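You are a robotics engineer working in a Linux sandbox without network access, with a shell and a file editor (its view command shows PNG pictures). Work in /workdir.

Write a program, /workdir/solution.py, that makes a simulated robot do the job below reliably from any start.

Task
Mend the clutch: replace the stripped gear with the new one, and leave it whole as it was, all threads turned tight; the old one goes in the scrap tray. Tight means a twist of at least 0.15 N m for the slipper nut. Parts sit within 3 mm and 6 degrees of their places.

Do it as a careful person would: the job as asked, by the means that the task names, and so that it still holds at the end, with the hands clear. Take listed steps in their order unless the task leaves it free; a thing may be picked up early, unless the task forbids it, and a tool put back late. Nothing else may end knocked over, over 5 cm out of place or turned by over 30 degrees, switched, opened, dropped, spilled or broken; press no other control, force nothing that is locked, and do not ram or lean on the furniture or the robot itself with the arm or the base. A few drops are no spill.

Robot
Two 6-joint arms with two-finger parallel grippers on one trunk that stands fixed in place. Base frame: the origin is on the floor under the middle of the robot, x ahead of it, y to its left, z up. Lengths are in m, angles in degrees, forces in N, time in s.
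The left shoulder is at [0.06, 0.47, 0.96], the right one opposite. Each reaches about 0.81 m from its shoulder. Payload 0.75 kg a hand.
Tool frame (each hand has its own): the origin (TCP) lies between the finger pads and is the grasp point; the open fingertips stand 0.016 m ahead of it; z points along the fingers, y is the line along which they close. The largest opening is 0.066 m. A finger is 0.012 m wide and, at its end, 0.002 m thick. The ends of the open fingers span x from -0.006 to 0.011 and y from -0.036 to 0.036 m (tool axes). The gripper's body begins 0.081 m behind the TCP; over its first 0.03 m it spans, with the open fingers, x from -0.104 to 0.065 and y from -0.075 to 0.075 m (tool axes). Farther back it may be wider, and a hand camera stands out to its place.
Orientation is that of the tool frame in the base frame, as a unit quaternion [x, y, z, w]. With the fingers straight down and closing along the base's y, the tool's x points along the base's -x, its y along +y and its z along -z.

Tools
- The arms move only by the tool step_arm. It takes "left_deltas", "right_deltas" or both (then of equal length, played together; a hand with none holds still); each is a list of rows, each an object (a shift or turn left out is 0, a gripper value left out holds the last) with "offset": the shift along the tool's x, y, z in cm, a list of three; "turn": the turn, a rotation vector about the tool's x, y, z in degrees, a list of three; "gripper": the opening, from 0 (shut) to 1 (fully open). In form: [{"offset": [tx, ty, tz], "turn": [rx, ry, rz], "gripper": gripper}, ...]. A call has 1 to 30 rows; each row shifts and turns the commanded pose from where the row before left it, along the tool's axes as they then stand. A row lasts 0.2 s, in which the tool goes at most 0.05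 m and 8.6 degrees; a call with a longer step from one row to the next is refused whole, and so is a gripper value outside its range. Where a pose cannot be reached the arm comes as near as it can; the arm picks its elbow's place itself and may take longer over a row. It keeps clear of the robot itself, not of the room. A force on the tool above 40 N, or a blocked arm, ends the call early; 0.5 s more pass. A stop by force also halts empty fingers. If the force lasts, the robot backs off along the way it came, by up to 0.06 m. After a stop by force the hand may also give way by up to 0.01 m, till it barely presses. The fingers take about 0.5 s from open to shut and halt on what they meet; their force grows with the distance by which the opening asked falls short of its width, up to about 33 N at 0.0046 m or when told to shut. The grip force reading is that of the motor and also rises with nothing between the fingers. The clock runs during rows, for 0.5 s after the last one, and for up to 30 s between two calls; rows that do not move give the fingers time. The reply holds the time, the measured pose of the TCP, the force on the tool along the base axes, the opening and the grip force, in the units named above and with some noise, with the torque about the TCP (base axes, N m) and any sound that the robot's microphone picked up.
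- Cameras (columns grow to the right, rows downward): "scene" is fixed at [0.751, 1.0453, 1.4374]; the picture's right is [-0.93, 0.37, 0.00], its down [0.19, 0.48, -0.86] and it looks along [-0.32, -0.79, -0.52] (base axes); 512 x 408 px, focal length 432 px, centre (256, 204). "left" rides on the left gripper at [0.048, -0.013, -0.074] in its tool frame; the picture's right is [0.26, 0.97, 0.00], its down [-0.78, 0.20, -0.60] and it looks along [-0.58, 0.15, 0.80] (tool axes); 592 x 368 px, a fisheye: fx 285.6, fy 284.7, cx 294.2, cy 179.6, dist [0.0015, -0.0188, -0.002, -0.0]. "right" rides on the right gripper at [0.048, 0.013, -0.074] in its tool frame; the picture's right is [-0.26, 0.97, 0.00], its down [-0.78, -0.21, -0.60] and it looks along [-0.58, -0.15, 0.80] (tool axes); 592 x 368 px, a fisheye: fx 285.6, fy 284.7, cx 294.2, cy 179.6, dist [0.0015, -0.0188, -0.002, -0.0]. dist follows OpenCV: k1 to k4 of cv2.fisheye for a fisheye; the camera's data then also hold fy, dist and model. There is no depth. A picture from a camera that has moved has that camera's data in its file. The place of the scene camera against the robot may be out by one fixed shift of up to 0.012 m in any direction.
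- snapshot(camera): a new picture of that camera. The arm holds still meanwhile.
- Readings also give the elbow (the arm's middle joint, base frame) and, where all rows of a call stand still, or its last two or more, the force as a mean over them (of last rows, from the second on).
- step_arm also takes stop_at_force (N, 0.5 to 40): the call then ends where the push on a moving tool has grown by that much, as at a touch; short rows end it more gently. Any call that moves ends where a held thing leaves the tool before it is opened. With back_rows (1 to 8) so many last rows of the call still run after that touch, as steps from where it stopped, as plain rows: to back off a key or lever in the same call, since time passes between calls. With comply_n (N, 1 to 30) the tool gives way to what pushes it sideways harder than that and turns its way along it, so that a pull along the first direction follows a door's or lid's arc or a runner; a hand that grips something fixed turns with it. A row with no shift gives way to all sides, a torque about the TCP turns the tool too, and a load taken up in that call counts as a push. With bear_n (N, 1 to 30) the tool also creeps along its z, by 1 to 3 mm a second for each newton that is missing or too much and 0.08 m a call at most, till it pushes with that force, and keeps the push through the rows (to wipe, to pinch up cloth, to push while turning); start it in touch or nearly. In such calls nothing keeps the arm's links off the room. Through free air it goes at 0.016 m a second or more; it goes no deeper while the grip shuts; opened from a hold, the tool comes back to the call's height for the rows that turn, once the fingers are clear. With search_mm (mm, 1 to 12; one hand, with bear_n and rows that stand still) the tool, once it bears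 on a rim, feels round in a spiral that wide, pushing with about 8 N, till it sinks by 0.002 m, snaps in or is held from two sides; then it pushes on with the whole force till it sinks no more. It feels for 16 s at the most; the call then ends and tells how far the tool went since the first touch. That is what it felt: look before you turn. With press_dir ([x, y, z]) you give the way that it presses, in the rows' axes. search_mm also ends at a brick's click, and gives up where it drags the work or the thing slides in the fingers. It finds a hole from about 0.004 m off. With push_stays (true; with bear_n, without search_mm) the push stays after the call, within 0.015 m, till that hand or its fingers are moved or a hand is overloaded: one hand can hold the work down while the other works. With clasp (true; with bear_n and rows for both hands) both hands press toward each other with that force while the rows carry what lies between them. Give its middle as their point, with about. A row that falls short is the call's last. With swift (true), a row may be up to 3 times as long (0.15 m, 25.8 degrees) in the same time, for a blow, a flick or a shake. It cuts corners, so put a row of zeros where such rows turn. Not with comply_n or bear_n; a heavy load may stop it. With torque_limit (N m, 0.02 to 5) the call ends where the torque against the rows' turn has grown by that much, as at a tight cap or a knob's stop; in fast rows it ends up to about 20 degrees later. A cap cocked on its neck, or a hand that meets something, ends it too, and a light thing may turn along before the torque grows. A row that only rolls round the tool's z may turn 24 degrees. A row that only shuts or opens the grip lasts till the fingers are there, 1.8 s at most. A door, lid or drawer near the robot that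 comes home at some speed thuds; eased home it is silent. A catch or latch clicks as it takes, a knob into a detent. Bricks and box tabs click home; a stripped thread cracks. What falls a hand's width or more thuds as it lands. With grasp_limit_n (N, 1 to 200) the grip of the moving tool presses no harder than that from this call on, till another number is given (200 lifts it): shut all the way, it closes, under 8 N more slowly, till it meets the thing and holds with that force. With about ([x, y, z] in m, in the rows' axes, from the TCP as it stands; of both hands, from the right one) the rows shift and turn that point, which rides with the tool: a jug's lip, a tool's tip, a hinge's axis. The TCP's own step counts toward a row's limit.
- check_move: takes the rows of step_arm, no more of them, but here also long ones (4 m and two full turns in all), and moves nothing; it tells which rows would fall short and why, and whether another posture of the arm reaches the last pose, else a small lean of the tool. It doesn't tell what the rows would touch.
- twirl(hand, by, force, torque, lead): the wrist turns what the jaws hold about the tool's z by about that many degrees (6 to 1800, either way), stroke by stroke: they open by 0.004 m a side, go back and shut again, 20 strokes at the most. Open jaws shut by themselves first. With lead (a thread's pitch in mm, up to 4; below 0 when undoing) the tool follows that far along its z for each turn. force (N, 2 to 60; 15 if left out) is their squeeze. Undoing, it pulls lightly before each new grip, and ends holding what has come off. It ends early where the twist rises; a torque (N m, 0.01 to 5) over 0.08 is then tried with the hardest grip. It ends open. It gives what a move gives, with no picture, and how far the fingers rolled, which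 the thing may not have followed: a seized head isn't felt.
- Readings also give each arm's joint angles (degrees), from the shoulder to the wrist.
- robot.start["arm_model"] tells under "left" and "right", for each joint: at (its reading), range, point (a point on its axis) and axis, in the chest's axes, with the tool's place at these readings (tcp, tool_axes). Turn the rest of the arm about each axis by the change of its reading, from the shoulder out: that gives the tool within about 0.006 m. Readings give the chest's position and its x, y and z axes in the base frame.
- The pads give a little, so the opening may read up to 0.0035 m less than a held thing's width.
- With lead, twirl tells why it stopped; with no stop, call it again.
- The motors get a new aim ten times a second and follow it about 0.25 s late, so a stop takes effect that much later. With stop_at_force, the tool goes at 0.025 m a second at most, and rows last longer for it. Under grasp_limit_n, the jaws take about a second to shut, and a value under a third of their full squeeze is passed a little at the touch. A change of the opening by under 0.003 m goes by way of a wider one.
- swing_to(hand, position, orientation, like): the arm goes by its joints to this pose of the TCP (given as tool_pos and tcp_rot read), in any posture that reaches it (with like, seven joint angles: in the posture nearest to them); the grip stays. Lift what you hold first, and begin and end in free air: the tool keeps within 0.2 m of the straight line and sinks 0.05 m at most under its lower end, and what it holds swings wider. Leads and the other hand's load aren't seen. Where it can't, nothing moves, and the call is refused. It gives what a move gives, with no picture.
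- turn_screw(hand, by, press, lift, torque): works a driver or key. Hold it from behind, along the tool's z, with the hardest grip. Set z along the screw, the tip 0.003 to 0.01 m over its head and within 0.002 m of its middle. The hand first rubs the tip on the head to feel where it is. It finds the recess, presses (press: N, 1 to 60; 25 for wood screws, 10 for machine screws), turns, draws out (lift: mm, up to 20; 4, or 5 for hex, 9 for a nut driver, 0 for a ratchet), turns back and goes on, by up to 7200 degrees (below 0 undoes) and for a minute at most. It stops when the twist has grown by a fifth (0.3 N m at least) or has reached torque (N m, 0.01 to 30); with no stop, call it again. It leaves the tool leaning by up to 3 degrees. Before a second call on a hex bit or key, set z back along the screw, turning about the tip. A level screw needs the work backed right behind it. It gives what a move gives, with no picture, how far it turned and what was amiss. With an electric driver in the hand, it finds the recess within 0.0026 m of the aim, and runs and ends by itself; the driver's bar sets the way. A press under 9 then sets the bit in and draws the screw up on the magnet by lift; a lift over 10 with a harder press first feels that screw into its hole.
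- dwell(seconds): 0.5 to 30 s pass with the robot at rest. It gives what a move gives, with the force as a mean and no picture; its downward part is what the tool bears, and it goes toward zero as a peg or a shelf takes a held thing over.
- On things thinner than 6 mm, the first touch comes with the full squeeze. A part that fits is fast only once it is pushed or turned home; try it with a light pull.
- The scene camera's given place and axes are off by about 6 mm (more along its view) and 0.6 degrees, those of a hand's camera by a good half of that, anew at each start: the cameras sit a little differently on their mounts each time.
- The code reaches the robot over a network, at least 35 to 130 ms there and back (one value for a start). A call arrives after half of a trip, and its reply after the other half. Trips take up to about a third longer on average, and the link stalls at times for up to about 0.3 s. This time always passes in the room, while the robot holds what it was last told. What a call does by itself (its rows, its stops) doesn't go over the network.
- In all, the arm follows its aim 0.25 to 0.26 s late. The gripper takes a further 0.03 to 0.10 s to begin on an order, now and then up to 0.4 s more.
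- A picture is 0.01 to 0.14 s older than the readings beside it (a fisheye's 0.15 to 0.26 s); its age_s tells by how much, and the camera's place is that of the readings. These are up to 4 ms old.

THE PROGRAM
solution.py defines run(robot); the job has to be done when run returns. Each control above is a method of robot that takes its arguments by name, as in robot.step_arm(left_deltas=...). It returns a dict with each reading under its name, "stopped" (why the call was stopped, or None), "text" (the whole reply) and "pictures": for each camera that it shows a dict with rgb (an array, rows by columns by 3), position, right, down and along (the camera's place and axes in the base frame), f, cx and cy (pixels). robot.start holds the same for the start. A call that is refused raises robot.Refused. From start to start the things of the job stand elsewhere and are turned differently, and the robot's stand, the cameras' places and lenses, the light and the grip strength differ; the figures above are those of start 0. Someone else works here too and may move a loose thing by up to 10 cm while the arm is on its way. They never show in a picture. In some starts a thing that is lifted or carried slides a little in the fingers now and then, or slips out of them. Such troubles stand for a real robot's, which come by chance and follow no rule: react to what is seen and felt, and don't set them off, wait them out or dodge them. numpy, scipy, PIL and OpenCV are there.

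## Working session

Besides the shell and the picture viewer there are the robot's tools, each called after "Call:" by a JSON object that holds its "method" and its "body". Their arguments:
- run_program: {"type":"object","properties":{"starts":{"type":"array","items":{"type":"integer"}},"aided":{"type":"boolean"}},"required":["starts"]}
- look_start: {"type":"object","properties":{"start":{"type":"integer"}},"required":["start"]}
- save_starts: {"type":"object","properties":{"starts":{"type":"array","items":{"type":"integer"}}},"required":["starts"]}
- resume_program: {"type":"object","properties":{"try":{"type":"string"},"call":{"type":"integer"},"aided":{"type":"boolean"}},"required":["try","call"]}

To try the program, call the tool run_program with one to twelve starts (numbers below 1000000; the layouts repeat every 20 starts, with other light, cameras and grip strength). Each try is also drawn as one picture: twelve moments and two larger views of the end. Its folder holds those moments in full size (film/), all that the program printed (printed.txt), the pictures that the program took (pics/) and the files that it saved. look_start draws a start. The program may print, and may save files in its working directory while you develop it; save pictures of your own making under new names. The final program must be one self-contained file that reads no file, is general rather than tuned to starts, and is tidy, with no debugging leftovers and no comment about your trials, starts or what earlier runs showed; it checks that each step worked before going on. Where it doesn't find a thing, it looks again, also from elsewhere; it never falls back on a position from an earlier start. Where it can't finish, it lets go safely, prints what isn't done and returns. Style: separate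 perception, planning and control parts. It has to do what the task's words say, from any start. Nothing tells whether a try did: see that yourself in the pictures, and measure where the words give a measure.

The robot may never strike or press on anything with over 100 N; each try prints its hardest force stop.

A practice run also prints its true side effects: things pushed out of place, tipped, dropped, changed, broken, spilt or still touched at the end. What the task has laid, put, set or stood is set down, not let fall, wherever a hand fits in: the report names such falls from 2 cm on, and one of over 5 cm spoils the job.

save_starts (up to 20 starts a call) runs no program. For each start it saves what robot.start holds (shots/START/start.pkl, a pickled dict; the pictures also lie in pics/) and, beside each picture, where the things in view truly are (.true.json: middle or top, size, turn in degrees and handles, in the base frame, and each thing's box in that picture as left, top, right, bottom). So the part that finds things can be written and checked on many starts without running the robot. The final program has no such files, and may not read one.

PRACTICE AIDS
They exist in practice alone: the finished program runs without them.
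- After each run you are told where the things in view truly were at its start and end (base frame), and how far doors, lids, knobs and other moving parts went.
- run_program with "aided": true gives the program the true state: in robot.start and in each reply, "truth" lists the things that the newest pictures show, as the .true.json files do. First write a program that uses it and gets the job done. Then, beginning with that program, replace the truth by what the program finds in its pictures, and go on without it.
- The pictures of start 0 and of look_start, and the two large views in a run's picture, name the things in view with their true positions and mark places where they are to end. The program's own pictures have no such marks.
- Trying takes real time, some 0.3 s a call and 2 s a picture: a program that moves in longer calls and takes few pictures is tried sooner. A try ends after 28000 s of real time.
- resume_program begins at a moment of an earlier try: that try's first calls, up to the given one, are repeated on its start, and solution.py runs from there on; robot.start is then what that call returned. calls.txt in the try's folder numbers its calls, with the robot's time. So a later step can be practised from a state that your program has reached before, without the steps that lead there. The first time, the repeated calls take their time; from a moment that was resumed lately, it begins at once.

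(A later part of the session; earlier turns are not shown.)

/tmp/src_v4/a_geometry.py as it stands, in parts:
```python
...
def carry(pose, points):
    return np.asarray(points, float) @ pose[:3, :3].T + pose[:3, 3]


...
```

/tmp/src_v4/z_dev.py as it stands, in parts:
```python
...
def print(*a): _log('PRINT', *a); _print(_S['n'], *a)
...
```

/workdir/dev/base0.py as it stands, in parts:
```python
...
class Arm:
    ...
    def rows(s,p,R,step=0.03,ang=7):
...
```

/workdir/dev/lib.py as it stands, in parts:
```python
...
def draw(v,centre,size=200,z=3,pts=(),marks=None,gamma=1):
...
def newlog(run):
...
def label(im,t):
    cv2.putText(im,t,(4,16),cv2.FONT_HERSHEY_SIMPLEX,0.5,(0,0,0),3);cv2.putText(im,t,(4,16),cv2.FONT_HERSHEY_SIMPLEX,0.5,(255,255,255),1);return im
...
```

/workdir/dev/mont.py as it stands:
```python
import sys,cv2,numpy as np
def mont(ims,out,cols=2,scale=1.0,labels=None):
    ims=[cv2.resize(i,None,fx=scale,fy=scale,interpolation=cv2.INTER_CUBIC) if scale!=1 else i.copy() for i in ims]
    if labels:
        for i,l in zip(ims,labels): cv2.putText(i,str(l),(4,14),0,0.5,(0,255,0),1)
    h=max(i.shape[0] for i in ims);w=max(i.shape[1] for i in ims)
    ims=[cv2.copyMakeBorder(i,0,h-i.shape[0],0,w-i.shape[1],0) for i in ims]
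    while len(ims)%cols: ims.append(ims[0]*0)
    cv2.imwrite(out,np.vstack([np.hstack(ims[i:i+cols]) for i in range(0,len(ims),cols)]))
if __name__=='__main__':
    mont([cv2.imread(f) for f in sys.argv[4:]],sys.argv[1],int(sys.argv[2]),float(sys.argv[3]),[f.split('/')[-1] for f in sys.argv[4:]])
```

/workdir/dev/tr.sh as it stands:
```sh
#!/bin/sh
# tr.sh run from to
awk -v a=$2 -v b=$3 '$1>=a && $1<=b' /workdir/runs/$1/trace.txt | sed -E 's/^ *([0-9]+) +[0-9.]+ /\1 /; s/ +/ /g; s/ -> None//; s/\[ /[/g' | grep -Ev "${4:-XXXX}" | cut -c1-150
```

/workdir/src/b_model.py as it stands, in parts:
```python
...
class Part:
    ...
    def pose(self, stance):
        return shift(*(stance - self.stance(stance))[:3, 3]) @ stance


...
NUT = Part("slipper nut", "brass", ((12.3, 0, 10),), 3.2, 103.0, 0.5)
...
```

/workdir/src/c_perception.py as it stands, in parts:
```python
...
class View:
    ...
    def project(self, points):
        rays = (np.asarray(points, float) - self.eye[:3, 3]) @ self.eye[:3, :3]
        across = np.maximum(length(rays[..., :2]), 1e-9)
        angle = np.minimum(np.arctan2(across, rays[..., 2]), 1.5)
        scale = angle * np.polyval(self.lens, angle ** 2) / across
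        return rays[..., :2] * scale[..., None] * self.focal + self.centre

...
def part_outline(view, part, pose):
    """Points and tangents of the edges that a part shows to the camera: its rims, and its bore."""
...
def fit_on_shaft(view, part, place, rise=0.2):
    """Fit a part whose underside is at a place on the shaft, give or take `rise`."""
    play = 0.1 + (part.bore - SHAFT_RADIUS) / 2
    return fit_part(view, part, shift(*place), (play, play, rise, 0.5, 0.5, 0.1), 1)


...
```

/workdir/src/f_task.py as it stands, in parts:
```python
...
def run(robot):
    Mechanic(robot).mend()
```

Call:
{"method": "run_program", "body": {"starts": [67,73,70,80,81,82,83,86,88,89,92,97], "aided": true}}

```text
start 67: the program ran to its end; ended at 986 s after 866 calls; force stops 0; side effects: none; picture: runs/021_start67/film.png
truly, at the start (base frame, m): new gear middle [0.54, 0.129, 0.854], turned -168.0 degrees; pressure plate middle [0.418, 0.21, 0.925], turned -90.0 degrees; slipper nut middle [0.418, 0.21, 0.958], turned -90.0 degrees; stripped gear middle [0.418, 0.21, 0.915], turned -90.0 degrees; scrap tray top [0.495, -0.007, 0.854], turned 38.0 degrees; gearbox middle [0.428, 0.21, 0.906], turned -90.0 degrees; steering wheel middle [0.616, 0.356, 1.002], turned to 0.0 degrees (shut 0.0, open 35.0); steering trim knob middle [0.657, 0.368, 1.043], turned to -0.0 degrees (shut -90.0, open 90.0); transmitter power switch middle [0.657, 0.417, 1.042], slid to 0.0 (shut 0.0, open 0.008); radio transmitter middle [0.66, 0.382, 0.966], turned -90.0 degrees; yellow-ringed spare front wheel middle [0.61, 0.25, 0.867], turned -90.0 degrees; truing lever middle [0.676, 0.103, 1.005], turned to -0.0 degrees (shut 0.0, open 28.0)
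truly, at the end (base frame, m): new gear middle [0.419, 0.21, 0.915], turned -178.0 degrees; pressure plate middle [0.418, 0.21, 0.925], turned -69.0 degrees; slipper spring middle [0.418, 0.21, 0.938], turned -92.0 degrees; slipper nut middle [0.418, 0.21, 0.958], turned -61.0 degrees; stripped gear middle [0.495, -0.006, 0.858], turned -102.0 degrees; scrap tray top [0.495, -0.006, 0.854], turned 38.0 degrees; gearbox middle [0.428, 0.21, 0.906], turned -90.0 degrees; steering wheel middle [0.616, 0.356, 1.002], turned to 0.0 degrees (shut 0.0, open 35.0); steering trim knob middle [0.657, 0.368, 1.043], turned to -0.0 degrees (shut -90.0, open 90.0)
truly, parts that move: steering wheel turns from 0 (shut) to 35 (open) degrees: 0 at the start, 0 to 0 on the way, 0 at the end; steering trim knob turns from -90 (shut) to 90 (open) degrees: -0 at the start, -0 to -0 on the way, -0 at the end; transmitter power switch slides from 0 (shut) to 8 (open) mm: 0 at the start, 0 to 0 on the way, 0 at the end; truing lever turns from 0 (shut) to 28 (open) degrees: -0 at the start, -0 to -0 on the way, -0 at the end; truer arbor turns from 0 (shut) to 360 (open) degrees: -0 at the start, -0 to -0 on the way, -0 at the end; truer switch slides from 0 (shut) to 12 (open) mm: 0 at the start, 0 to 0 on the way, 0 at the end; throttle trigger turns from 0 (shut) to 24 (open) degrees: -0 at the start, -0 to -0 on the way, -0 at the end
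866 The clutch is mended.

start 73: the program ran to its end; ended at 999 s after 899 calls; force stops 0; side effects: none; picture: runs/021_start73/film.png
truly, at the start (base frame, m): new gear middle [0.482, -0.05, 0.854], turned 136.0 degrees; pressure plate middle [0.368, 0.16, 0.925], turned -90.0 degrees; slipper spring middle [0.368, 0.16, 0.938], turned -90.0 degrees; spring retainer middle [0.368, 0.16, 0.949], turned -90.0 degrees; slipper nut middle [0.368, 0.16, 0.958], turned -90.0 degrees; stripped gear middle [0.368, 0.16, 0.915], turned -90.0 degrees; scrap tray top [0.367, -0.048, 0.854], turned -96.0 degrees; scrap tray middle [0.367, -0.048, 0.86], turned -96.0 degrees; steering wheel middle [0.566, 0.306, 1.002], turned to 0.0 degrees (shut 0.0, open 35.0); gearbox middle [0.378, 0.16, 0.906], turned -90.0 degrees; steering trim knob middle [0.607, 0.318, 1.043], turned to -0.0 degrees (shut -90.0, open 90.0); transmitter power switch middle [0.607, 0.367, 1.042], slid to 0.0 (shut 0.0, open 0.008); truing lever middle [0.626, 0.053, 1.005], turned to -0.0 degrees (shut 0.0, open 28.0); radio transmitter middle [0.61, 0.332, 0.966], turned -90.0 degrees; throttle trigger middle [0.61, 0.359, 0.951], turned to -0.0 degrees (shut 0.0, open 24.0); yellow-ringed spare front wheel middle [0.56, 0.2, 0.867], turned -90.0 degrees
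truly, at the end (base frame, m): new gear middle [0.368, 0.16, 0.915], turned -179.0 degrees; pressure plate middle [0.367, 0.161, 0.925], turned -101.0 degrees; slipper spring middle [0.367, 0.16, 0.938], turned -128.0 degrees; spring retainer middle [0.367, 0.161, 0.949], turned -93.0 degrees; slipper nut middle [0.367, 0.16, 0.958], turned -59.0 degrees; stripped gear middle [0.367, -0.048, 0.858], turned -90.0 degrees; scrap tray top [0.367, -0.048, 0.854], turned -96.0 degrees; steering wheel middle [0.566, 0.306, 1.002], turned to 0.0 degrees (shut 0.0, open 35.0); steering trim knob middle [0.607, 0.318, 1.043], turned to -0.0 degrees (shut -90.0, open 90.0); clutch leaflet middle [0.415, 0.595, 0.983], turned -90.0 degrees; gearbox middle [0.377, 0.16, 0.906], turned -91.0 degrees; throttle trigger middle [0.61, 0.359, 0.951], turned to -0.0 degrees (shut 0.0, open 24.0); radio transmitter middle [0.61, 0.332, 0.966], turned -90.0 degrees
truly, parts that move: steering wheel turns from 0 (shut) to 35 (open) degrees: 0 at the start, 0 to 0 on the way, 0 at the end; steering trim knob turns from -90 (shut) to 90 (open) degrees: -0 at the start, -0 to -0 on the way, -0 at the end; transmitter power switch slides from 0 (shut) to 8 (open) mm: 0 at the start, 0 to 0 on the way, 0 at the end; truing lever turns from 0 (shut) to 28 (open) degrees: -0 at the start, -0 to -0 on the way, -0 at the end; throttle trigger turns from 0 (shut) to 24 (open) degrees: -0 at the start, -0 to -0 on the way, -0 at the end; truer switch slides from 0 (shut) to 12 (open) mm: 0 at the start, 0 to 0 on the way, 0 at the end; truer arbor turns from 0 (shut) to 360 (open) degrees: -0 at the start, -0 to -0 on the way, -0 at the end
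449 Setback: the pressure plate is not seen where it was.
899 The clutch is mended.

start 70: the program ran to its end; ended at 1016 s after 841 calls; force stops 0; side effects: none; picture: runs/021_start70/film.png
truly, at the start (base frame, m): new gear middle [0.494, -0.09, 0.854], turned 29.0 degrees; pressure plate middle [0.368, 0.11, 0.925], turned -90.0 degrees; slipper spring middle [0.368, 0.11, 0.938], turned -90.0 degrees; spring retainer middle [0.368, 0.11, 0.949], turned -90.0 degrees; slipper nut middle [0.368, 0.11, 0.958], turned -90.0 degrees; stripped gear middle [0.368, 0.11, 0.915], turned -90.0 degrees; scrap tray top [0.376, -0.13, 0.854], turned 100.0 degrees; scrap tray middle [0.376, -0.13, 0.86], turned 100.0 degrees; gearbox middle [0.378, 0.11, 0.906], turned -90.0 degrees; steering wheel middle [0.566, 0.256, 1.002], turned to 0.0 degrees (shut 0.0, open 35.0); steering trim knob middle [0.607, 0.268, 1.043], turned to -0.0 degrees (shut -90.0, open 90.0); transmitter power switch middle [0.607, 0.317, 1.042], slid to 0.0 (shut 0.0, open 0.008); yellow-ringed spare front wheel middle [0.56, 0.15, 0.867], turned -90.0 degrees; radio transmitter middle [0.61, 0.282, 0.966], turned -90.0 degrees; truing lever middle [0.626, 0.003, 1.005], turned to -0.0 degrees (shut 0.0, open 28.0); throttle trigger middle [0.61, 0.309, 0.951], turned to -0.0 degrees (shut 0.0, open 24.0)
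truly, at the end (base frame, m): new gear middle [0.365, 0.111, 0.915], turned 88.0 degrees; pressure plate middle [0.366, 0.111, 0.925], turned -103.0 degrees; slipper spring middle [0.365, 0.111, 0.938], turned -93.0 degrees; spring retainer middle [0.365, 0.111, 0.949], turned -93.0 degrees; slipper nut middle [0.366, 0.111, 0.958], turned -55.0 degrees; stripped gear middle [0.377, -0.13, 0.858], turned -117.0 degrees; scrap tray top [0.376, -0.13, 0.854], turned 100.0 degrees; clutch leaflet middle [0.409, 0.495, 0.983], turned -93.0 degrees; steering wheel middle [0.566, 0.256, 1.002], turned to 0.0 degrees (shut 0.0, open 35.0); steering trim knob middle [0.607, 0.268, 1.043], turned to -0.0 degrees (shut -90.0, open 90.0); gearbox middle [0.376, 0.111, 0.906], turned -91.0 degrees; scrap tray middle [0.376, -0.13, 0.86], turned 100.0 degrees; throttle trigger middle [0.61, 0.309, 0.951], turned to -0.0 degrees (shut 0.0, open 24.0); radio transmitter middle [0.61, 0.282, 0.966], turned -90.0 degrees
truly, parts that move: steering wheel turns from 0 (shut) to 35 (open) degrees: 0 at the start, 0 to 0 on the way, 0 at the end; steering trim knob turns from -90 (shut) to 90 (open) degrees: -0 at the start, -0 to -0 on the way, -0 at the end; transmitter power switch slides from 0 (shut) to 8 (open) mm: 0 at the start, 0 to 0 on the way, 0 at the end; truing lever turns from 0 (shut) to 28 (open) degrees: -0 at the start, -0 to -0 on the way, -0 at the end; throttle trigger turns from 0 (shut) to 24 (open) degrees: -0 at the start, -0 to -0 on the way, -0 at the end; truer switch slides from 0 (shut) to 12 (open) mm: 0 at the start, 0 to 0 on the way, 0 at the end; truer arbor turns from 0 (shut) to 360 (open) degrees: -0 at the start, -0 to -0 on the way, -0 at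 the end
841 The clutch is mended.

start 80: the program ran to its end; ended at 976 s after 858 calls; force stops 0; side effects: none; picture: runs/021_start80/film.png
truly, at the start (base frame, m): new gear middle [0.405, -0.009, 0.854], turned 28.0 degrees; pressure plate middle [0.318, 0.16, 0.925], turned -90.0 degrees; slipper nut middle [0.318, 0.16, 0.958], turned -90.0 degrees; stripped gear middle [0.318, 0.16, 0.915], turned -90.0 degrees; scrap tray top [0.288, -0.122, 0.854], turned -76.0 degrees; gearbox middle [0.328, 0.16, 0.906], turned -90.0 degrees; steering wheel middle [0.516, 0.306, 1.002], turned to 0.0 degrees (shut 0.0, open 35.0); steering trim knob middle [0.557, 0.318, 1.043], turned to -0.0 degrees (shut -90.0, open 90.0); transmitter power switch middle [0.557, 0.367, 1.042], slid to 0.0 (shut 0.0, open 0.008); radio transmitter middle [0.56, 0.332, 0.966], turned -90.0 degrees; yellow-ringed spare front wheel middle [0.51, 0.2, 0.867], turned -90.0 degrees; truing lever middle [0.576, 0.053, 1.005], turned to -0.0 degrees (shut 0.0, open 28.0); truer switch middle [0.544, 0.104, 0.89], slid to 0.0 (shut 0.0, open 0.012); clutch leaflet middle [0.335, 0.569, 0.983], turned -92.0 degrees; truer arbor middle [0.583, 0.03, 0.92], turned to -0.0 degrees (shut 0.0, open 360.0)
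truly, at the end (base frame, m): new gear middle [0.317, 0.16, 0.915], turned 84.0 degrees; pressure plate middle [0.317, 0.16, 0.925], turned -88.0 degrees; slipper spring middle [0.317, 0.161, 0.938], turned -33.0 degrees; slipper nut middle [0.317, 0.16, 0.958], turned -119.0 degrees; stripped gear middle [0.289, -0.116, 0.858], turned -115.0 degrees; scrap tray top [0.288, -0.122, 0.854], turned -76.0 degrees; steering wheel middle [0.516, 0.306, 1.002], turned to 0.0 degrees (shut 0.0, open 35.0); clutch leaflet middle [0.335, 0.569, 0.983], turned -92.0 degrees; gearbox middle [0.327, 0.16, 0.906], turned -90.0 degrees; radio transmitter middle [0.56, 0.332, 0.966], turned -90.0 degrees; scrap tray middle [0.288, -0.122, 0.86], turned -76.0 degrees; yellow-ringed spare front wheel middle [0.51, 0.2, 0.867], turned -90.0 degrees
truly, parts that move: steering wheel turns from 0 (shut) to 35 (open) degrees: 0 at the start, 0 to 0 on the way, 0 at the end; steering trim knob turns from -90 (shut) to 90 (open) degrees: -0 at the start, -0 to -0 on the way, -0 at the end; transmitter power switch slides from 0 (shut) to 8 (open) mm: 0 at the start, 0 to 0 on the way, 0 at the end; truing lever turns from 0 (shut) to 28 (open) degrees: -0 at the start, -0 to -0 on the way, -0 at the end; truer switch slides from 0 (shut) to 12 (open) mm: 0 at the start, 0 to 0 on the way, 0 at the end; truer arbor turns from 0 (shut) to 360 (open) degrees: -0 at the start, -0 to -0 on the way, -0 at the end; throttle trigger turns from 0 (shut) to 24 (open) degrees: -0 at the start, -0 to -0 on the way, -0 at the end
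30 Setback: the new gear is not seen where it was.
858 The clutch is mended.

start 81: the simulator could not run this start; take another

start 82: the program ran to its end; ended at 899 s after 761 calls; force stops 0; side effects: none; picture: runs/021_start82/film.png
truly, at the start (base frame, m): new gear middle [0.292, 0.009, 0.854], turned 17.0 degrees; pressure plate middle [0.318, 0.16, 0.925], turned -90.0 degrees; slipper spring middle [0.318, 0.16, 0.938], turned -90.0 degrees; spring retainer middle [0.318, 0.16, 0.949], turned -90.0 degrees; slipper nut middle [0.318, 0.16, 0.958], turned -90.0 degrees; stripped gear middle [0.318, 0.16, 0.915], turned -90.0 degrees; scrap tray top [0.293, -0.114, 0.854], turned -68.0 degrees; scrap tray middle [0.293, -0.114, 0.86], turned -68.0 degrees; gearbox middle [0.328, 0.16, 0.906], turned -90.0 degrees; steering wheel middle [0.516, 0.306, 1.002], turned to 0.0 degrees (shut 0.0, open 35.0); truing lever middle [0.576, 0.053, 1.005], turned to -0.0 degrees (shut 0.0, open 28.0); steering trim knob middle [0.557, 0.318, 1.043], turned to -0.0 degrees (shut -90.0, open 90.0); transmitter power switch middle [0.557, 0.367, 1.042], slid to 0.0 (shut 0.0, open 0.008); truer arbor middle [0.583, 0.03, 0.92], turned to -0.0 degrees (shut 0.0, open 360.0); yellow-ringed spare front wheel middle [0.51, 0.2, 0.867], turned -90.0 degrees; radio transmitter middle [0.56, 0.332, 0.966], turned -90.0 degrees
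truly, at the end (base frame, m): new gear middle [0.318, 0.159, 0.915], turned 55.0 degrees; pressure plate middle [0.318, 0.159, 0.925], turned -91.0 degrees; slipper spring middle [0.318, 0.159, 0.938], turned -92.0 degrees; slipper nut middle [0.318, 0.16, 0.958], turned -63.0 degrees; stripped gear middle [0.296, -0.111, 0.858], turned -113.0 degrees; scrap tray top [0.293, -0.115, 0.854], turned -69.0 degrees; steering wheel middle [0.516, 0.306, 1.002], turned to 0.0 degrees (shut 0.0, open 35.0); steering trim knob middle [0.557, 0.318, 1.043], turned to -0.0 degrees (shut -90.0, open 90.0); gearbox middle [0.328, 0.16, 0.906], turned -90.0 degrees; clutch leaflet middle [0.34, 0.637, 0.983], turned -82.0 degrees; throttle trigger middle [0.56, 0.359, 0.951], turned to -0.0 degrees (shut 0.0, open 24.0); radio transmitter middle [0.56, 0.332, 0.966], turned -90.0 degrees; scrap tray middle [0.293, -0.115, 0.86], turned -69.0 degrees; yellow-ringed spare front wheel middle [0.51, 0.2, 0.867], turned -90.0 degrees
truly, parts that move: steering wheel turns from 0 (shut) to 35 (open) degrees: 0 at the start, 0 to 0 on the way, 0 at the end; truing lever turns from 0 (shut) to 28 (open) degrees: -0 at the start, -0 to -0 on the way, -0 at the end; steering trim knob turns from -90 (shut) to 90 (open) degrees: -0 at the start, -0 to -0 on the way, -0 at the end; transmitter power switch slides from 0 (shut) to 8 (open) mm: 0 at the start, 0 to 0 on the way, 0 at the end; truer arbor turns from 0 (shut) to 360 (open) degrees: -0 at the start, -0 to -0 on the way, -0 at the end; truer switch slides from 0 (shut) to 12 (open) mm: 0 at the start, 0 to 0 on the way, 0 at the end; throttle trigger turns from 0 (shut) to 24 (open) degrees: -0 at the start, -0 to -0 on the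 way, -0 at the end
109 Setback: the slipper nut is not seen on the shaft.
294 Setback: the new gear is not seen where it was.
761 The clutch is mended.

start 83: the program ran to its end; ended at 1042 s after 905 calls; force stops 0; side effects: none; picture: runs/021_start83/film.png
truly, at the start (base frame, m): new gear middle [0.452, -0.084, 0.854], turned -144.0 degrees; pressure plate middle [0.368, 0.11, 0.925], turned -90.0 degrees; slipper spring middle [0.368, 0.11, 0.938], turned -90.0 degrees; slipper nut middle [0.368, 0.11, 0.958], turned -90.0 degrees; stripped gear middle [0.368, 0.11, 0.915], turned -90.0 degrees; scrap tray top [0.324, -0.151, 0.854], turned -92.0 degrees; steering wheel middle [0.566, 0.256, 1.002], turned to 0.0 degrees (shut 0.0, open 35.0); scrap tray middle [0.324, -0.151, 0.86], turned -92.0 degrees; gearbox middle [0.378, 0.11, 0.906], turned -90.0 degrees; steering trim knob middle [0.607, 0.268, 1.043], turned to -0.0 degrees (shut -90.0, open 90.0); transmitter power switch middle [0.607, 0.317, 1.042], slid to 0.0 (shut 0.0, open 0.008); radio transmitter middle [0.61, 0.282, 0.966], turned -90.0 degrees; clutch leaflet middle [0.387, 0.512, 0.983], turned -92.0 degrees; throttle trigger middle [0.61, 0.309, 0.951], turned to -0.0 degrees (shut 0.0, open 24.0); yellow-ringed spare front wheel middle [0.56, 0.15, 0.867], turned -90.0 degrees; truing lever middle [0.626, 0.003, 1.005], turned to -0.0 degrees (shut 0.0, open 28.0)
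truly, at the end (base frame, m): new gear middle [0.367, 0.111, 0.915], turned -106.0 degrees; pressure plate middle [0.367, 0.11, 0.925], turned -71.0 degrees; slipper spring middle [0.366, 0.111, 0.938], turned -92.0 degrees; spring retainer middle [0.367, 0.111, 0.949], turned -110.0 degrees; slipper nut middle [0.367, 0.11, 0.958], turned -65.0 degrees; stripped gear middle [0.324, -0.148, 0.858], turned -104.0 degrees; scrap tray top [0.324, -0.15, 0.854], turned -92.0 degrees; clutch leaflet middle [0.387, 0.512, 0.983], turned -92.0 degrees; steering wheel middle [0.566, 0.256, 1.002], turned to 0.0 degrees (shut 0.0, open 35.0); scrap tray middle [0.324, -0.15, 0.86], turned -92.0 degrees; steering trim knob middle [0.607, 0.268, 1.043], turned to -0.0 degrees (shut -90.0, open 90.0); gearbox middle [0.377, 0.11, 0.906], turned -91.0 degrees; radio transmitter middle [0.61, 0.282, 0.966], turned -90.0 degrees
truly, parts that move: steering wheel turns from 0 (shut) to 35 (open) degrees: 0 at the start, 0 to 0 on the way, 0 at the end; steering trim knob turns from -90 (shut) to 90 (open) degrees: -0 at the start, -0 to -0 on the way, -0 at the end; transmitter power switch slides from 0 (shut) to 8 (open) mm: 0 at the start, 0 to 0 on the way, 0 at the end; throttle trigger turns from 0 (shut) to 24 (open) degrees: -0 at the start, -0 to -0 on the way, -0 at the end; truing lever turns from 0 (shut) to 28 (open) degrees: -0 at the start, -0 to -0 on the way, -0 at the end; truer arbor turns from 0 (shut) to 360 (open) degrees: -0 at the start, -0 to -0 on the way, -0 at the end; truer switch slides from 0 (shut) to 12 (open) mm: 0 at the start, 0 to 0 on the way, 0 at the end
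905 The clutch is mended.

start 86: the program ran to its end; ended at 922 s after 794 calls; force stops 0; side effects: none; picture: runs/021_start86/film.png
truly, at the start (base frame, m): new gear middle [0.333, 0.019, 0.854], turned 29.0 degrees; pressure plate middle [0.318, 0.16, 0.925], turned -90.0 degrees; slipper spring middle [0.318, 0.16, 0.938], turned -90.0 degrees; spring retainer middle [0.318, 0.16, 0.949], turned -90.0 degrees; slipper nut middle [0.318, 0.16, 0.958], turned -90.0 degrees; stripped gear middle [0.318, 0.16, 0.915], turned -90.0 degrees; scrap tray top [0.409, -0.101, 0.854], turned -75.0 degrees; steering wheel middle [0.516, 0.306, 1.002], turned to 0.0 degrees (shut 0.0, open 35.0); steering trim knob middle [0.557, 0.318, 1.043], turned to -0.0 degrees (shut -90.0, open 90.0); transmitter power switch middle [0.557, 0.367, 1.042], slid to 0.0 (shut 0.0, open 0.008); radio transmitter middle [0.56, 0.332, 0.966], turned -90.0 degrees; throttle trigger middle [0.56, 0.359, 0.951], turned to -0.0 degrees (shut 0.0, open 24.0); gearbox middle [0.328, 0.16, 0.906], turned -90.0 degrees; scrap tray middle [0.409, -0.101, 0.86], turned -75.0 degrees; clutch leaflet middle [0.343, 0.561, 0.983], turned -95.0 degrees; truing lever middle [0.576, 0.053, 1.005], turned to -0.0 degrees (shut 0.0, open 28.0)
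truly, at the end (base frame, m): new gear middle [0.317, 0.161, 0.915], turned 81.0 degrees; pressure plate middle [0.317, 0.16, 0.925], turned -105.0 degrees; slipper spring middle [0.317, 0.161, 0.938], turned -95.0 degrees; slipper nut middle [0.318, 0.16, 0.958], turned -57.0 degrees; stripped gear middle [0.409, -0.1, 0.858], turned -116.0 degrees; scrap tray top [0.409, -0.102, 0.854], turned -75.0 degrees; steering wheel middle [0.516, 0.306, 1.002], turned to 0.0 degrees (shut 0.0, open 35.0); steering trim knob middle [0.557, 0.318, 1.043], turned to -0.0 degrees (shut -90.0, open 90.0); transmitter power switch middle [0.557, 0.367, 1.042], slid to 0.0 (shut 0.0, open 0.008); clutch leaflet middle [0.343, 0.561, 0.983], turned -95.0 degrees; gearbox middle [0.328, 0.16, 0.906], turned -90.0 degrees; radio transmitter middle [0.56, 0.332, 0.966], turned -90.0 degrees; throttle trigger middle [0.56, 0.359, 0.951], turned to -0.0 degrees (shut 0.0, open 24.0); yellow-ringed spare front wheel middle [0.51, 0.2, 0.867], turned -90.0 degrees; scrap tray middle [0.409, -0.102, 0.86], turned -75.0 degrees
truly, parts that move: steering wheel turns from 0 (shut) to 35 (open) degrees: 0 at the start, 0 to 0 on the way, 0 at the end; steering trim knob turns from -90 (shut) to 90 (open) degrees: -0 at the start, -0 to -0 on the way, -0 at the end; transmitter power switch slides from 0 (shut) to 8 (open) mm: 0 at the start, 0 to 0 on the way, 0 at the end; throttle trigger turns from 0 (shut) to 24 (open) degrees: -0 at the start, -0 to -0 on the way, -0 at the end; truing lever turns from 0 (shut) to 28 (open) degrees: -0 at the start, -0 to -0 on the way, -0 at the end; truer switch slides from 0 (shut) to 12 (open) mm: 0 at the start, 0 to 0 on the way, 0 at the end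; truer arbor turns from 0 (shut) to 360 (open) degrees: -0 at the start, -0 to -0 on the way, -0 at the end
794 The clutch is mended.

start 88: the program ran to its end; ended at 1071 s after 876 calls; force stops 0; side effects: none; picture: runs/021_start88/film.png
truly, at the start (base frame, m): new gear middle [0.438, 0.015, 0.854], turned -136.0 degrees; pressure plate middle [0.318, 0.11, 0.925], turned -90.0 degrees; slipper spring middle [0.318, 0.11, 0.938], turned -90.0 degrees; spring retainer middle [0.318, 0.11, 0.949], turned -90.0 degrees; slipper nut middle [0.318, 0.11, 0.958], turned -90.0 degrees; stripped gear middle [0.318, 0.11, 0.915], turned -90.0 degrees; scrap tray top [0.415, -0.173, 0.854], turned -93.0 degrees; gearbox middle [0.328, 0.11, 0.906], turned -90.0 degrees; steering wheel middle [0.516, 0.256, 1.002], turned to 0.0 degrees (shut 0.0, open 35.0); steering trim knob middle [0.557, 0.268, 1.043], turned to -0.0 degrees (shut -90.0, open 90.0); transmitter power switch middle [0.557, 0.317, 1.042], slid to 0.0 (shut 0.0, open 0.008); yellow-ringed spare front wheel middle [0.51, 0.15, 0.867], turned -90.0 degrees; radio transmitter middle [0.56, 0.282, 0.966], turned -90.0 degrees; scrap tray middle [0.415, -0.173, 0.86], turned -93.0 degrees; truing lever middle [0.576, 0.003, 1.005], turned to -0.0 degrees (shut 0.0, open 28.0); throttle trigger middle [0.56, 0.309, 0.951], turned to -0.0 degrees (shut 0.0, open 24.0)
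truly, at the end (base frame, m): new gear middle [0.317, 0.11, 0.915], turned -80.0 degrees; pressure plate middle [0.317, 0.11, 0.925], turned -32.0 degrees; slipper spring middle [0.317, 0.111, 0.938], turned -102.0 degrees; slipper nut middle [0.317, 0.11, 0.958], turned -121.0 degrees; stripped gear middle [0.414, -0.172, 0.858], turned -31.0 degrees; scrap tray top [0.415, -0.172, 0.854], turned -93.0 degrees; clutch leaflet middle [0.336, 0.506, 0.983], turned -95.0 degrees; steering wheel middle [0.516, 0.256, 1.002], turned to 0.0 degrees (shut 0.0, open 35.0); throttle trigger middle [0.56, 0.309, 0.951], turned to -0.0 degrees (shut 0.0, open 24.0); radio transmitter middle [0.56, 0.282, 0.966], turned -90.0 degrees; gearbox middle [0.327, 0.11, 0.906], turned -90.0 degrees; scrap tray middle [0.415, -0.172, 0.86], turned -93.0 degrees; sanding block middle [0.54, -0.215, 0.865], turned 0.0 degrees; yellow-ringed spare front wheel middle [0.51, 0.15, 0.867], turned -90.0 degrees
truly, parts that move: steering wheel turns from 0 (shut) to 35 (open) degrees: 0 at the start, 0 to 0 on the way, 0 at the end; steering trim knob turns from -90 (shut) to 90 (open) degrees: -0 at the start, -0 to -0 on the way, -0 at the end; transmitter power switch slides from 0 (shut) to 8 (open) mm: 0 at the start, 0 to 0 on the way, 0 at the end; truing lever turns from 0 (shut) to 28 (open) degrees: -0 at the start, -0 to -0 on the way, -0 at the end; throttle trigger turns from 0 (shut) to 24 (open) degrees: -0 at the start, -0 to -0 on the way, -0 at the end; truer switch slides from 0 (shut) to 12 (open) mm: 0 at the start, 0 to 0 on the way, 0 at the end; truer arbor turns from 0 (shut) to 360 (open) degrees: -0 at the start, -0 to -0 on the way, -0 at the end
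142 Setback: the slipper nut is not seen on the shaft.
727 Setback: the slipper nut is not seen on its seat.
876 The clutch is mended.

start 89: the program ran to its end; ended at 1152 s after 982 calls; force stops 0; side effects: none; picture: runs/021_start89/film.png
truly, at the start (base frame, m): new gear middle [0.447, -0.033, 0.854], turned -15.0 degrees; pressure plate middle [0.318, 0.06, 0.925], turned -90.0 degrees; slipper spring middle [0.318, 0.06, 0.938], turned -90.0 degrees; spring retainer middle [0.318, 0.06, 0.949], turned -90.0 degrees; slipper nut middle [0.318, 0.06, 0.958], turned -90.0 degrees; stripped gear middle [0.318, 0.06, 0.915], turned -90.0 degrees; scrap tray top [0.296, -0.202, 0.854], turned -33.0 degrees; steering wheel middle [0.516, 0.206, 1.002], turned to 0.0 degrees (shut 0.0, open 35.0); gearbox middle [0.328, 0.06, 0.906], turned -90.0 degrees; scrap tray middle [0.296, -0.202, 0.86], turned -33.0 degrees; steering trim knob middle [0.557, 0.218, 1.043], turned to -0.0 degrees (shut -90.0, open 90.0); transmitter power switch middle [0.557, 0.267, 1.042], slid to 0.0 (shut 0.0, open 0.008); radio transmitter middle [0.56, 0.232, 0.966], turned -90.0 degrees; throttle trigger middle [0.56, 0.259, 0.951], turned to -0.0 degrees (shut 0.0, open 24.0); yellow-ringed spare front wheel middle [0.51, 0.1, 0.867], turned -90.0 degrees; truing lever middle [0.575, -0.047, 1.005], turned to -0.0 degrees (shut 0.0, open 28.0)
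truly, at the end (base frame, m): new gear middle [0.318, 0.061, 0.915], turned -12.0 degrees; pressure plate middle [0.318, 0.061, 0.925], turned -100.0 degrees; slipper spring middle [0.318, 0.061, 0.938], turned -78.0 degrees; slipper nut middle [0.317, 0.061, 0.958], turned -62.0 degrees; stripped gear middle [0.295, -0.202, 0.858], turned -154.0 degrees; scrap tray top [0.296, -0.202, 0.854], turned -33.0 degrees; clutch leaflet middle [0.341, 0.548, 0.983], turned -85.0 degrees; scrap tray middle [0.296, -0.202, 0.86], turned -33.0 degrees; steering wheel middle [0.516, 0.206, 1.002], turned to 0.0 degrees (shut 0.0, open 35.0); steering trim knob middle [0.557, 0.218, 1.043], turned to -0.0 degrees (shut -90.0, open 90.0); throttle trigger middle [0.56, 0.259, 0.951], turned to -0.0 degrees (shut 0.0, open 24.0); radio transmitter middle [0.56, 0.232, 0.966], turned -90.0 degrees; sanding block middle [0.54, -0.265, 0.865], turned 0.0 degrees; gearbox middle [0.327, 0.061, 0.906], turned -91.0 degrees
truly, parts that move: steering wheel turns from 0 (shut) to 35 (open) degrees: 0 at the start, 0 to 0 on the way, 0 at the end; steering trim knob turns from -90 (shut) to 90 (open) degrees: -0 at the start, -0 to -0 on the way, -0 at the end; transmitter power switch slides from 0 (shut) to 8 (open) mm: 0 at the start, 0 to 0 on the way, 0 at the end; throttle trigger turns from 0 (shut) to 24 (open) degrees: -0 at the start, -0 to -0 on the way, -0 at the end; truing lever turns from 0 (shut) to 28 (open) degrees: -0 at the start, -0 to -0 on the way, -0 at the end; truer switch slides from 0 (shut) to 12 (open) mm: 0 at the start, 0 to 0 on the way, 0 at the end; truer arbor turns from 0 (shut) to 360 (open) degrees: -0 at the start, -0 to -0 on the way, -0 at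 the end
982 The clutch is mended.

start 92: the program ran to its end; ended at 1026 s after 945 calls; force stops 0; side effects: none; picture: runs/021_start92/film.png
truly, at the start (base frame, m): new gear middle [0.473, 0.047, 0.854], turned 86.0 degrees; pressure plate middle [0.368, 0.16, 0.925], turned -90.0 degrees; slipper nut middle [0.368, 0.16, 0.958], turned -90.0 degrees; stripped gear middle [0.368, 0.16, 0.915], turned -90.0 degrees; scrap tray top [0.351, -0.029, 0.854], turned -62.0 degrees; steering wheel middle [0.566, 0.306, 1.002], turned to 0.0 degrees (shut 0.0, open 35.0); steering trim knob middle [0.607, 0.318, 1.043], turned to -0.0 degrees (shut -90.0, open 90.0); gearbox middle [0.378, 0.16, 0.906], turned -90.0 degrees; transmitter power switch middle [0.607, 0.367, 1.042], slid to 0.0 (shut 0.0, open 0.008); radio transmitter middle [0.61, 0.332, 0.966], turned -90.0 degrees; clutch leaflet middle [0.375, 0.593, 0.983], turned -91.0 degrees; yellow-ringed spare front wheel middle [0.56, 0.2, 0.867], turned -90.0 degrees; truing lever middle [0.626, 0.053, 1.005], turned to -0.0 degrees (shut 0.0, open 28.0); scrap tray middle [0.351, -0.029, 0.86], turned -62.0 degrees
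truly, at the end (base frame, m): new gear middle [0.368, 0.16, 0.915], turned -164.0 degrees; pressure plate middle [0.367, 0.16, 0.925], turned -92.0 degrees; slipper spring middle [0.367, 0.16, 0.938], turned -94.0 degrees; spring retainer middle [0.368, 0.16, 0.949], turned -92.0 degrees; slipper nut middle [0.367, 0.16, 0.958], turned -59.0 degrees; stripped gear middle [0.351, -0.029, 0.858], turned -66.0 degrees; scrap tray top [0.351, -0.028, 0.854], turned -62.0 degrees; steering wheel middle [0.566, 0.306, 1.002], turned to 0.0 degrees (shut 0.0, open 35.0); clutch leaflet middle [0.375, 0.593, 0.983], turned -91.0 degrees; steering trim knob middle [0.607, 0.318, 1.043], turned to -0.0 degrees (shut -90.0, open 90.0); gearbox middle [0.377, 0.16, 0.906], turned -90.0 degrees; radio transmitter middle [0.61, 0.332, 0.966], turned -90.0 degrees
truly, parts that move: steering wheel turns from 0 (shut) to 35 (open) degrees: 0 at the start, 0 to 0 on the way, 0 at the end; steering trim knob turns from -90 (shut) to 90 (open) degrees: -0 at the start, -0 to -0 on the way, -0 at the end; transmitter power switch slides from 0 (shut) to 8 (open) mm: 0 at the start, 0 to 0 on the way, 0 at the end; truing lever turns from 0 (shut) to 28 (open) degrees: -0 at the start, -0 to -0 on the way, -0 at the end; truer arbor turns from 0 (shut) to 360 (open) degrees: -0 at the start, -0 to -0 on the way, -0 at the end; truer switch slides from 0 (shut) to 12 (open) mm: 0 at the start, 0 to 0 on the way, 0 at the end; throttle trigger turns from 0 (shut) to 24 (open) degrees: -0 at the start, -0 to -0 on the way, -0 at the end
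363 Setback: the new gear is not seen where it was.
945 The clutch is mended.

start 97: the program ran to its end; ended at 1123 s after 890 calls; force stops 0; side effects: none; picture: runs/021_start97/film.png
truly, at the start (base frame, m): new gear middle [0.348, -0.034, 0.854], turned -29.0 degrees; pressure plate middle [0.368, 0.11, 0.925], turned -90.0 degrees; slipper spring middle [0.368, 0.11, 0.938], turned -90.0 degrees; slipper nut middle [0.368, 0.11, 0.958], turned -90.0 degrees; stripped gear middle [0.368, 0.11, 0.915], turned -90.0 degrees; scrap tray top [0.367, -0.199, 0.854], turned -81.0 degrees; scrap tray middle [0.367, -0.199, 0.86], turned -81.0 degrees; gearbox middle [0.378, 0.11, 0.906], turned -90.0 degrees; steering wheel middle [0.566, 0.256, 1.002], turned to 0.0 degrees (shut 0.0, open 35.0); steering trim knob middle [0.607, 0.268, 1.043], turned to -0.0 degrees (shut -90.0, open 90.0); transmitter power switch middle [0.607, 0.317, 1.042], slid to 0.0 (shut 0.0, open 0.008); truing lever middle [0.626, 0.003, 1.005], turned to -0.0 degrees (shut 0.0, open 28.0); radio transmitter middle [0.61, 0.282, 0.966], turned -90.0 degrees; yellow-ringed spare front wheel middle [0.56, 0.15, 0.867], turned -90.0 degrees; truer switch middle [0.594, 0.054, 0.89], slid to 0.0 (shut 0.0, open 0.012); truer arbor middle [0.633, -0.02, 0.92], turned to -0.0 degrees (shut 0.0, open 360.0)
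truly, at the end (base frame, m): new gear middle [0.367, 0.111, 0.915], turned 45.0 degrees; pressure plate middle [0.368, 0.111, 0.925], turned -92.0 degrees; slipper spring middle [0.367, 0.111, 0.938], turned -96.0 degrees; slipper nut middle [0.367, 0.11, 0.958], turned -62.0 degrees; stripped gear middle [0.367, -0.199, 0.858], turned -66.0 degrees; scrap tray top [0.367, -0.199, 0.854], turned -81.0 degrees; clutch leaflet middle [0.369, 0.573, 0.983], turned -88.0 degrees; steering wheel middle [0.566, 0.256, 1.002], turned to 0.0 degrees (shut 0.0, open 35.0); scrap tray middle [0.367, -0.199, 0.86], turned -81.0 degrees; steering trim knob middle [0.607, 0.268, 1.043], turned to -0.0 degrees (shut -90.0, open 90.0); gearbox middle [0.377, 0.11, 0.906], turned -91.0 degrees; radio transmitter middle [0.61, 0.282, 0.966], turned -90.0 degrees
truly, parts that move: steering wheel turns from 0 (shut) to 35 (open) degrees: 0 at the start, 0 to 0 on the way, 0 at the end; steering trim knob turns from -90 (shut) to 90 (open) degrees: -0 at the start, -0 to -0 on the way, -0 at the end; transmitter power switch slides from 0 (shut) to 8 (open) mm: 0 at the start, 0 to 0 on the way, 0 at the end; truing lever turns from 0 (shut) to 28 (open) degrees: -0 at the start, -0 to -0 on the way, -0 at the end; truer switch slides from 0 (shut) to 12 (open) mm: 0 at the start, 0 to 0 on the way, 0 at the end; truer arbor turns from 0 (shut) to 360 (open) degrees: -0 at the start, -0 to -0 on the way, -0 at the end; throttle trigger turns from 0 (shut) to 24 (open) degrees: -0 at the start, -0 to -0 on the way, -0 at the end
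46 Setback: the fingers closed to 0 mm, which is not the new gear's width.
48 Setback: the new gear is not seen where it was.
890 The clutch is mended.
```

```bash
cd /workdir; ls runs/021_start81 2>&1 | head; tail -3 runs/021_start81/trace.txt; cat > /tmp/t.py <<'EOF'
import sys;sys.path.insert(0,'/workdir/dev')
from lib import *
from multiprocessing import Pool
def job(run):
    L=newlog(run);rows=[]
    for i,r in enumerate(L['views']):
        if r['where'] not in('unscrew','tighten'): continue
        v=L['view'](i);G=L['views'][i+1]['gearbox'] if i+1<len(L['views']) else r['gearbox'];seat=carry(G,(0,0,NUT.seat))
        F=[]
        for rise in(0,3,6): f=fit_on_shaft(v,NUT,seat+(0,0,rise),1.5);F.append((f.support,f,v.debug[2]))
        s,f,ev=max(F,key=lambda x:x[0])
        rows.append((s,run,i,ev,label(draw(v,v.project(f.pose[:3,3]),120,2,np.vstack([e[0] for e in part_outline(v,NUT,f.pose)])),'%s %.2f %s'%(run[-2:],s,ev))))
    return rows
R=sorted(sum(Pool(2).map(job,[r[5:] for r in glob.glob('runs/02[01]_*') if os.path.exists(r+'/log.pkl')]),[]),key=lambda r:r[0])
print(np.percentile([r[0] for r in R],(0,1,5,20,50)))
mont([r[4] for r in R[:12]],'/tmp/m.png',6,1)
EOF
python /tmp/t.py; dev/tr.sh 021_start88 720 735;dev/tr.sh 021_start80 300 420 | grep -A12 'set_down stripped'; dev/tr.sh 021_start97 25 60 take_stock
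```

```text
pics
printed.txt
solution.py
trace.txt
 589  696.6      take_stock  v53 -> None [0] tray [ 449.19 -104.37   -0.02] bra(525,174) bla(391,262) tan(449,-105) red(459,324)
 593  702.5      confirm  spring -> True [1] [460.04 324.     0.  ] t90 a108
 593  702.5   > take_from_bench  spring on the shaft
[0.54 0.77 0.79 0.81 0.84]
720 feel left [321.97 114.3 128.38] -> -0.71 [20] [0.6 0.16 -0.71 -0.26 -0.22 -0.03]
723 feel left [321.97 114.3 128.18] -> -0.63 [3] [0.5 0.18 -0.51 -0.13 -0.11 -0.02]
727 TRUTH v64 slipper nut [318. 110. 114.] tilt 0
727 track_gearbox v64 -> True [0] [319.24 114.85 0.05 -0.03 -0.02 1.06] [319.2 114.92 113.05]
727 is_on_shaft v64 slipper nut -> False [0] [0.29 0.79 0.98] [0.17 0.02 108.78]
727 PRINT Setback: the slipper nut is not seen on its seat.
727 > bring slipper nut on the shaft
727 > recover slipper nut
729 track_gearbox v65 -> True [0] [319.02 114.83 -0.16 -0.03 -0.03 0.97] [318.95 114.9 112.84]
729 is_on_shaft v65 slipper nut -> True [0] [0.88 0.8 0.96] [0.22 0.01 108.86]
729 > tighten 
731 track_gearbox v66 -> True [0] [319.15 114.75 -0.13 -0.02 -0.03 1.08] [319.08 114.8 112.87]
732 roll left 6 [1] T=0.04 o=36.3 q6=38.8 [312.08 115.14 145.79]
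733 roll left 6 [1] T=0.08 o=36.3 q6=32.8 [312.16 115.24 145.69]
734 roll left 6 [1] T=0.03 o=36.3 q6=27.0 [312.17 115.33 145.6 ]
735 roll left 6 [1] T=0.07 o=36.3 q6=21.0 [312.08 115.33 145.61]
346 > set_down stripped gear in the scrap tray
349 TRUTH v40 stripped gear [285. -110. 134.] tilt 1
349 held v40 [-0.78 0.12 0.34 -0.04 0.55] 0.86 o=52.6
349 take_stock v40 [0] tray [292.83 -119.64 -0.01] whi(313,39) bra(417,233) bla(432,144) red(250,250) blu(419,68)
349 > search [292.83 -119.64 3.99] the scrap tray
353 TRUTH v41 stripped gear [243. -48. 137.] tilt 10
353 held v41 [-0.91 0.07 0.39 -0.25 0.65] 0.82 o=52.6
353 take_stock v41 [0] tray [292.83 -119.64 -0.01] whi(312,39) bra(417,233) bla(432,144) red(250,250) blu(418,68)
356 TRUTH v42 stripped gear [249. -142. 138.] tilt 16
356 held v42 [-0.54 0.11 0.13 -0.15 0.51] 0.79 o=52.6
356 take_stock v42 [0] tray [292.23 -115.73 -0. ] whi(312,39) bra(417,233) bla(432,144) red(250,250) blu(418,68)
365 settle left [291.11 -112.24 29.4 ] 1.00 [6] [0.86 -0.42 1.6 -0.22 -0.13 0.12]
378 feel left [291.11 -112.24 23.4 ] -> -0.54 [13] [0.34 2.05 0.35 0.2 -0.1 0.03]
26 > locate new gear [351.75 -31.98 -0.02]
26 > search [351.75 -31.98 -0.02] the new gear
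30 confirm new gear -> True [1] [351.47 -32.5 -0.02]
30 > bring new gear on the shaft
30 > take_from_bench new gear on the shaft
33 confirm new gear -> True [1] [351.82 -32.66 -0.02]
36 settle left [351.91 -32.81 22.91] 1.00 [2] [-0.86 0.29 1.27 0.14 0.08 -0.16]
42 feel left [351.91 -32.81 16.96] -> 0.82 [6] [0.28 1.08 0.95 0.12 -0.33 -0.05]
44 settle left [351.91 -32.81 19.72] 0.60 1.20 [2] [-0. 0.07 0.54 -0.07 -0.07 0.05]
46 PRINT Setback: the fingers closed to 0 mm, which is not the new gear's width.
46 > bring new gear on the shaft
46 > take_from_bench new gear on the shaft
48 TRUTH v13 new gear [410. -89. 4.] tilt 0
48 confirm new gear -> False [1] None
48 PRINT Setback: the new gear is not seen where it was.
48 > bring new gear on the shaft
48 > recover new gear
48 > locate new gear [351.64 -30.51 46.31]
48 > search [351.64 -30.51 46.31] the new gear
54 confirm new gear -> True [1] [413.07 -86.49 -0.01]
54 > take_from_bench new gear on the shaft
57 confirm new gear -> True [1] [413.62 -86.63 0.02]
59 settle left [410.92 -81.95 23.32] 1.00 [1] [0.15 0.2 0.59 -0.05 -0.1 0.21]
```

```bash
cd /workdir && ls -la --time-style=full-iso runs/021_start81 runs/021_start81/pics | tail -12; ls -ld --time-style=full-iso runs/021_*/trace.txt; cat runs/021_start81/printed.txt; dev/tr.sh 021_start81 540 600; grep END runs/021_*/trace.txt
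```

```text
-rw-r--r-- 1 agent agent    271 1970-01-01 00:00:00.000000000 +0000 504_left.json
-rw-r--r-- 1 agent agent 308664 1970-01-01 00:00:00.000000000 +0000 504_left.png
-rw-r--r-- 1 agent agent    272 1970-01-01 00:00:00.000000000 +0000 533_left.json
-rw-r--r-- 1 agent agent 323496 1970-01-01 00:00:00.000000000 +0000 533_left.png
-rw-r--r-- 1 agent agent    271 1970-01-01 00:00:00.000000000 +0000 629_left.json
-rw-r--r-- 1 agent agent 324650 1970-01-01 00:00:00.000000000 +0000 629_left.png
-rw-r--r-- 1 agent agent    272 1970-01-01 00:00:00.000000000 +0000 634_left.json
-rw-r--r-- 1 agent agent 314275 1970-01-01 00:00:00.000000000 +0000 634_left.png
-rw-r--r-- 1 agent agent    271 1970-01-01 00:00:00.000000000 +0000 638_left.json
-rw-r--r-- 1 agent agent 327976 1970-01-01 00:00:00.000000000 +0000 638_left.png
-rw-r--r-- 1 agent agent    268 1970-01-01 00:00:00.000000000 +0000 642_left.json
-rw-r--r-- 1 agent agent 336407 1970-01-01 00:00:00.000000000 +0000 642_left.png
-rw-r--r-- 1 agent agent 29318 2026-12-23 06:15:46.596951426 +0000 runs/021_start67/trace.txt
-rw-r--r-- 1 agent agent 26960 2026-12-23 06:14:27.935759786 +0000 runs/021_start70/trace.txt
-rw-r--r-- 1 agent agent 30702 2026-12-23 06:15:35.839756737 +0000 runs/021_start73/trace.txt
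-rw-r--r-- 1 agent agent 29389 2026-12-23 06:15:47.843756198 +0000 runs/021_start80/trace.txt
-rw-r--r-- 1 agent agent 16585 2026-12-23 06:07:24.139778818 +0000 runs/021_start81/trace.txt
-rw-r--r-- 1 agent agent 29264 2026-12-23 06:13:26.535762544 +0000 runs/021_start82/trace.txt
-rw-r--r-- 1 agent agent 29054 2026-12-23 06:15:59.842137830 +0000 runs/021_start83/trace.txt
-rw-r--r-- 1 agent agent 28753 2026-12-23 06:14:03.555760881 +0000 runs/021_start86/trace.txt
-rw-r--r-- 1 agent agent 32497 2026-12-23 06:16:31.631754231 +0000 runs/021_start88/trace.txt
-rw-r--r-- 1 agent agent 28056 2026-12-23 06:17:31.544384614 +0000 runs/021_start89/trace.txt
-rw-r--r-- 1 agent agent 30598 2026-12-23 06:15:30.711756967 +0000 runs/021_start92/trace.txt
-rw-r--r-- 1 agent agent 31685 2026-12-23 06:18:40.532967948 +0000 runs/021_start97/trace.txt
585 Setback: the spring is not seen where it was.
556 feel left [415.64 145.73 124.54] -> 0.21 [62] [0.54 -0.38 0.21 -0.1 -0.17 -0.07]
576 feel left [415.64 145.73 84.54] -> 0.53 [20] [-0.05 0.03 2.12 -0.2 -0.06 -0.04]
580 TRUTH v51 pressure plate [418. 160. 75.] tilt 0
580 track_gearbox v51 -> True [0] [412.38 146.38 -0.16 0.02 -0.02 -1.21] [412.34 146.35 112.84]
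580 is_on_shaft v51 pressure plate -> True [0] [0.91 0.79 0.78] [-0.28 0.18 69.35]
580 > bring spring on the shaft
580 > take_from_bench spring on the shaft
585 TRUTH v52 slipper spring [461. 338. 7.] tilt 0
585 confirm spring -> False [1] None
585 PRINT Setback: the spring is not seen where it was.
585 > bring spring on the shaft
585 > recover spring
585 > locate spring [451.92 260.77 55.64]
585 > search [451.92 260.77 55.64] the spring
589 take_stock v53 [0] tray [449.19 -104.37 -0.02] bra(525,174) bla(391,262) tan(449,-105) red(459,324)
593 confirm spring -> True [1] [460.04 324. 0. ] t90 a108
593 > take_from_bench spring on the shaft
runs/021_start67/trace.txt: 866  986.1  END real 1527 cpu 44 views 62
runs/021_start70/trace.txt: 841 1015.6  END real 1494 cpu 42 views 69
runs/021_start73/trace.txt: 899  998.5  END real 1564 cpu 53 views 69
runs/021_start80/trace.txt: 858  976.3  END real 1529 cpu 56 views 68
runs/021_start82/trace.txt: 761  899.0  END real 1389 cpu 43 views 65
runs/021_start83/trace.txt: 905 1042.3  END real 1629 cpu 44 views 68
runs/021_start86/trace.txt: 794  921.7  END real 1511 cpu 41 views 60
runs/021_start88/trace.txt: 876 1070.7  END real 1660 cpu 46 views 75
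runs/021_start89/trace.txt: 982 1151.9  END real 1720 cpu 57 views 72
runs/021_start92/trace.txt: 945 1026.0  END real 1560 cpu 46 views 68
runs/021_start97/trace.txt: 890 1122.7  END real 1703 cpu 71 views 77
```

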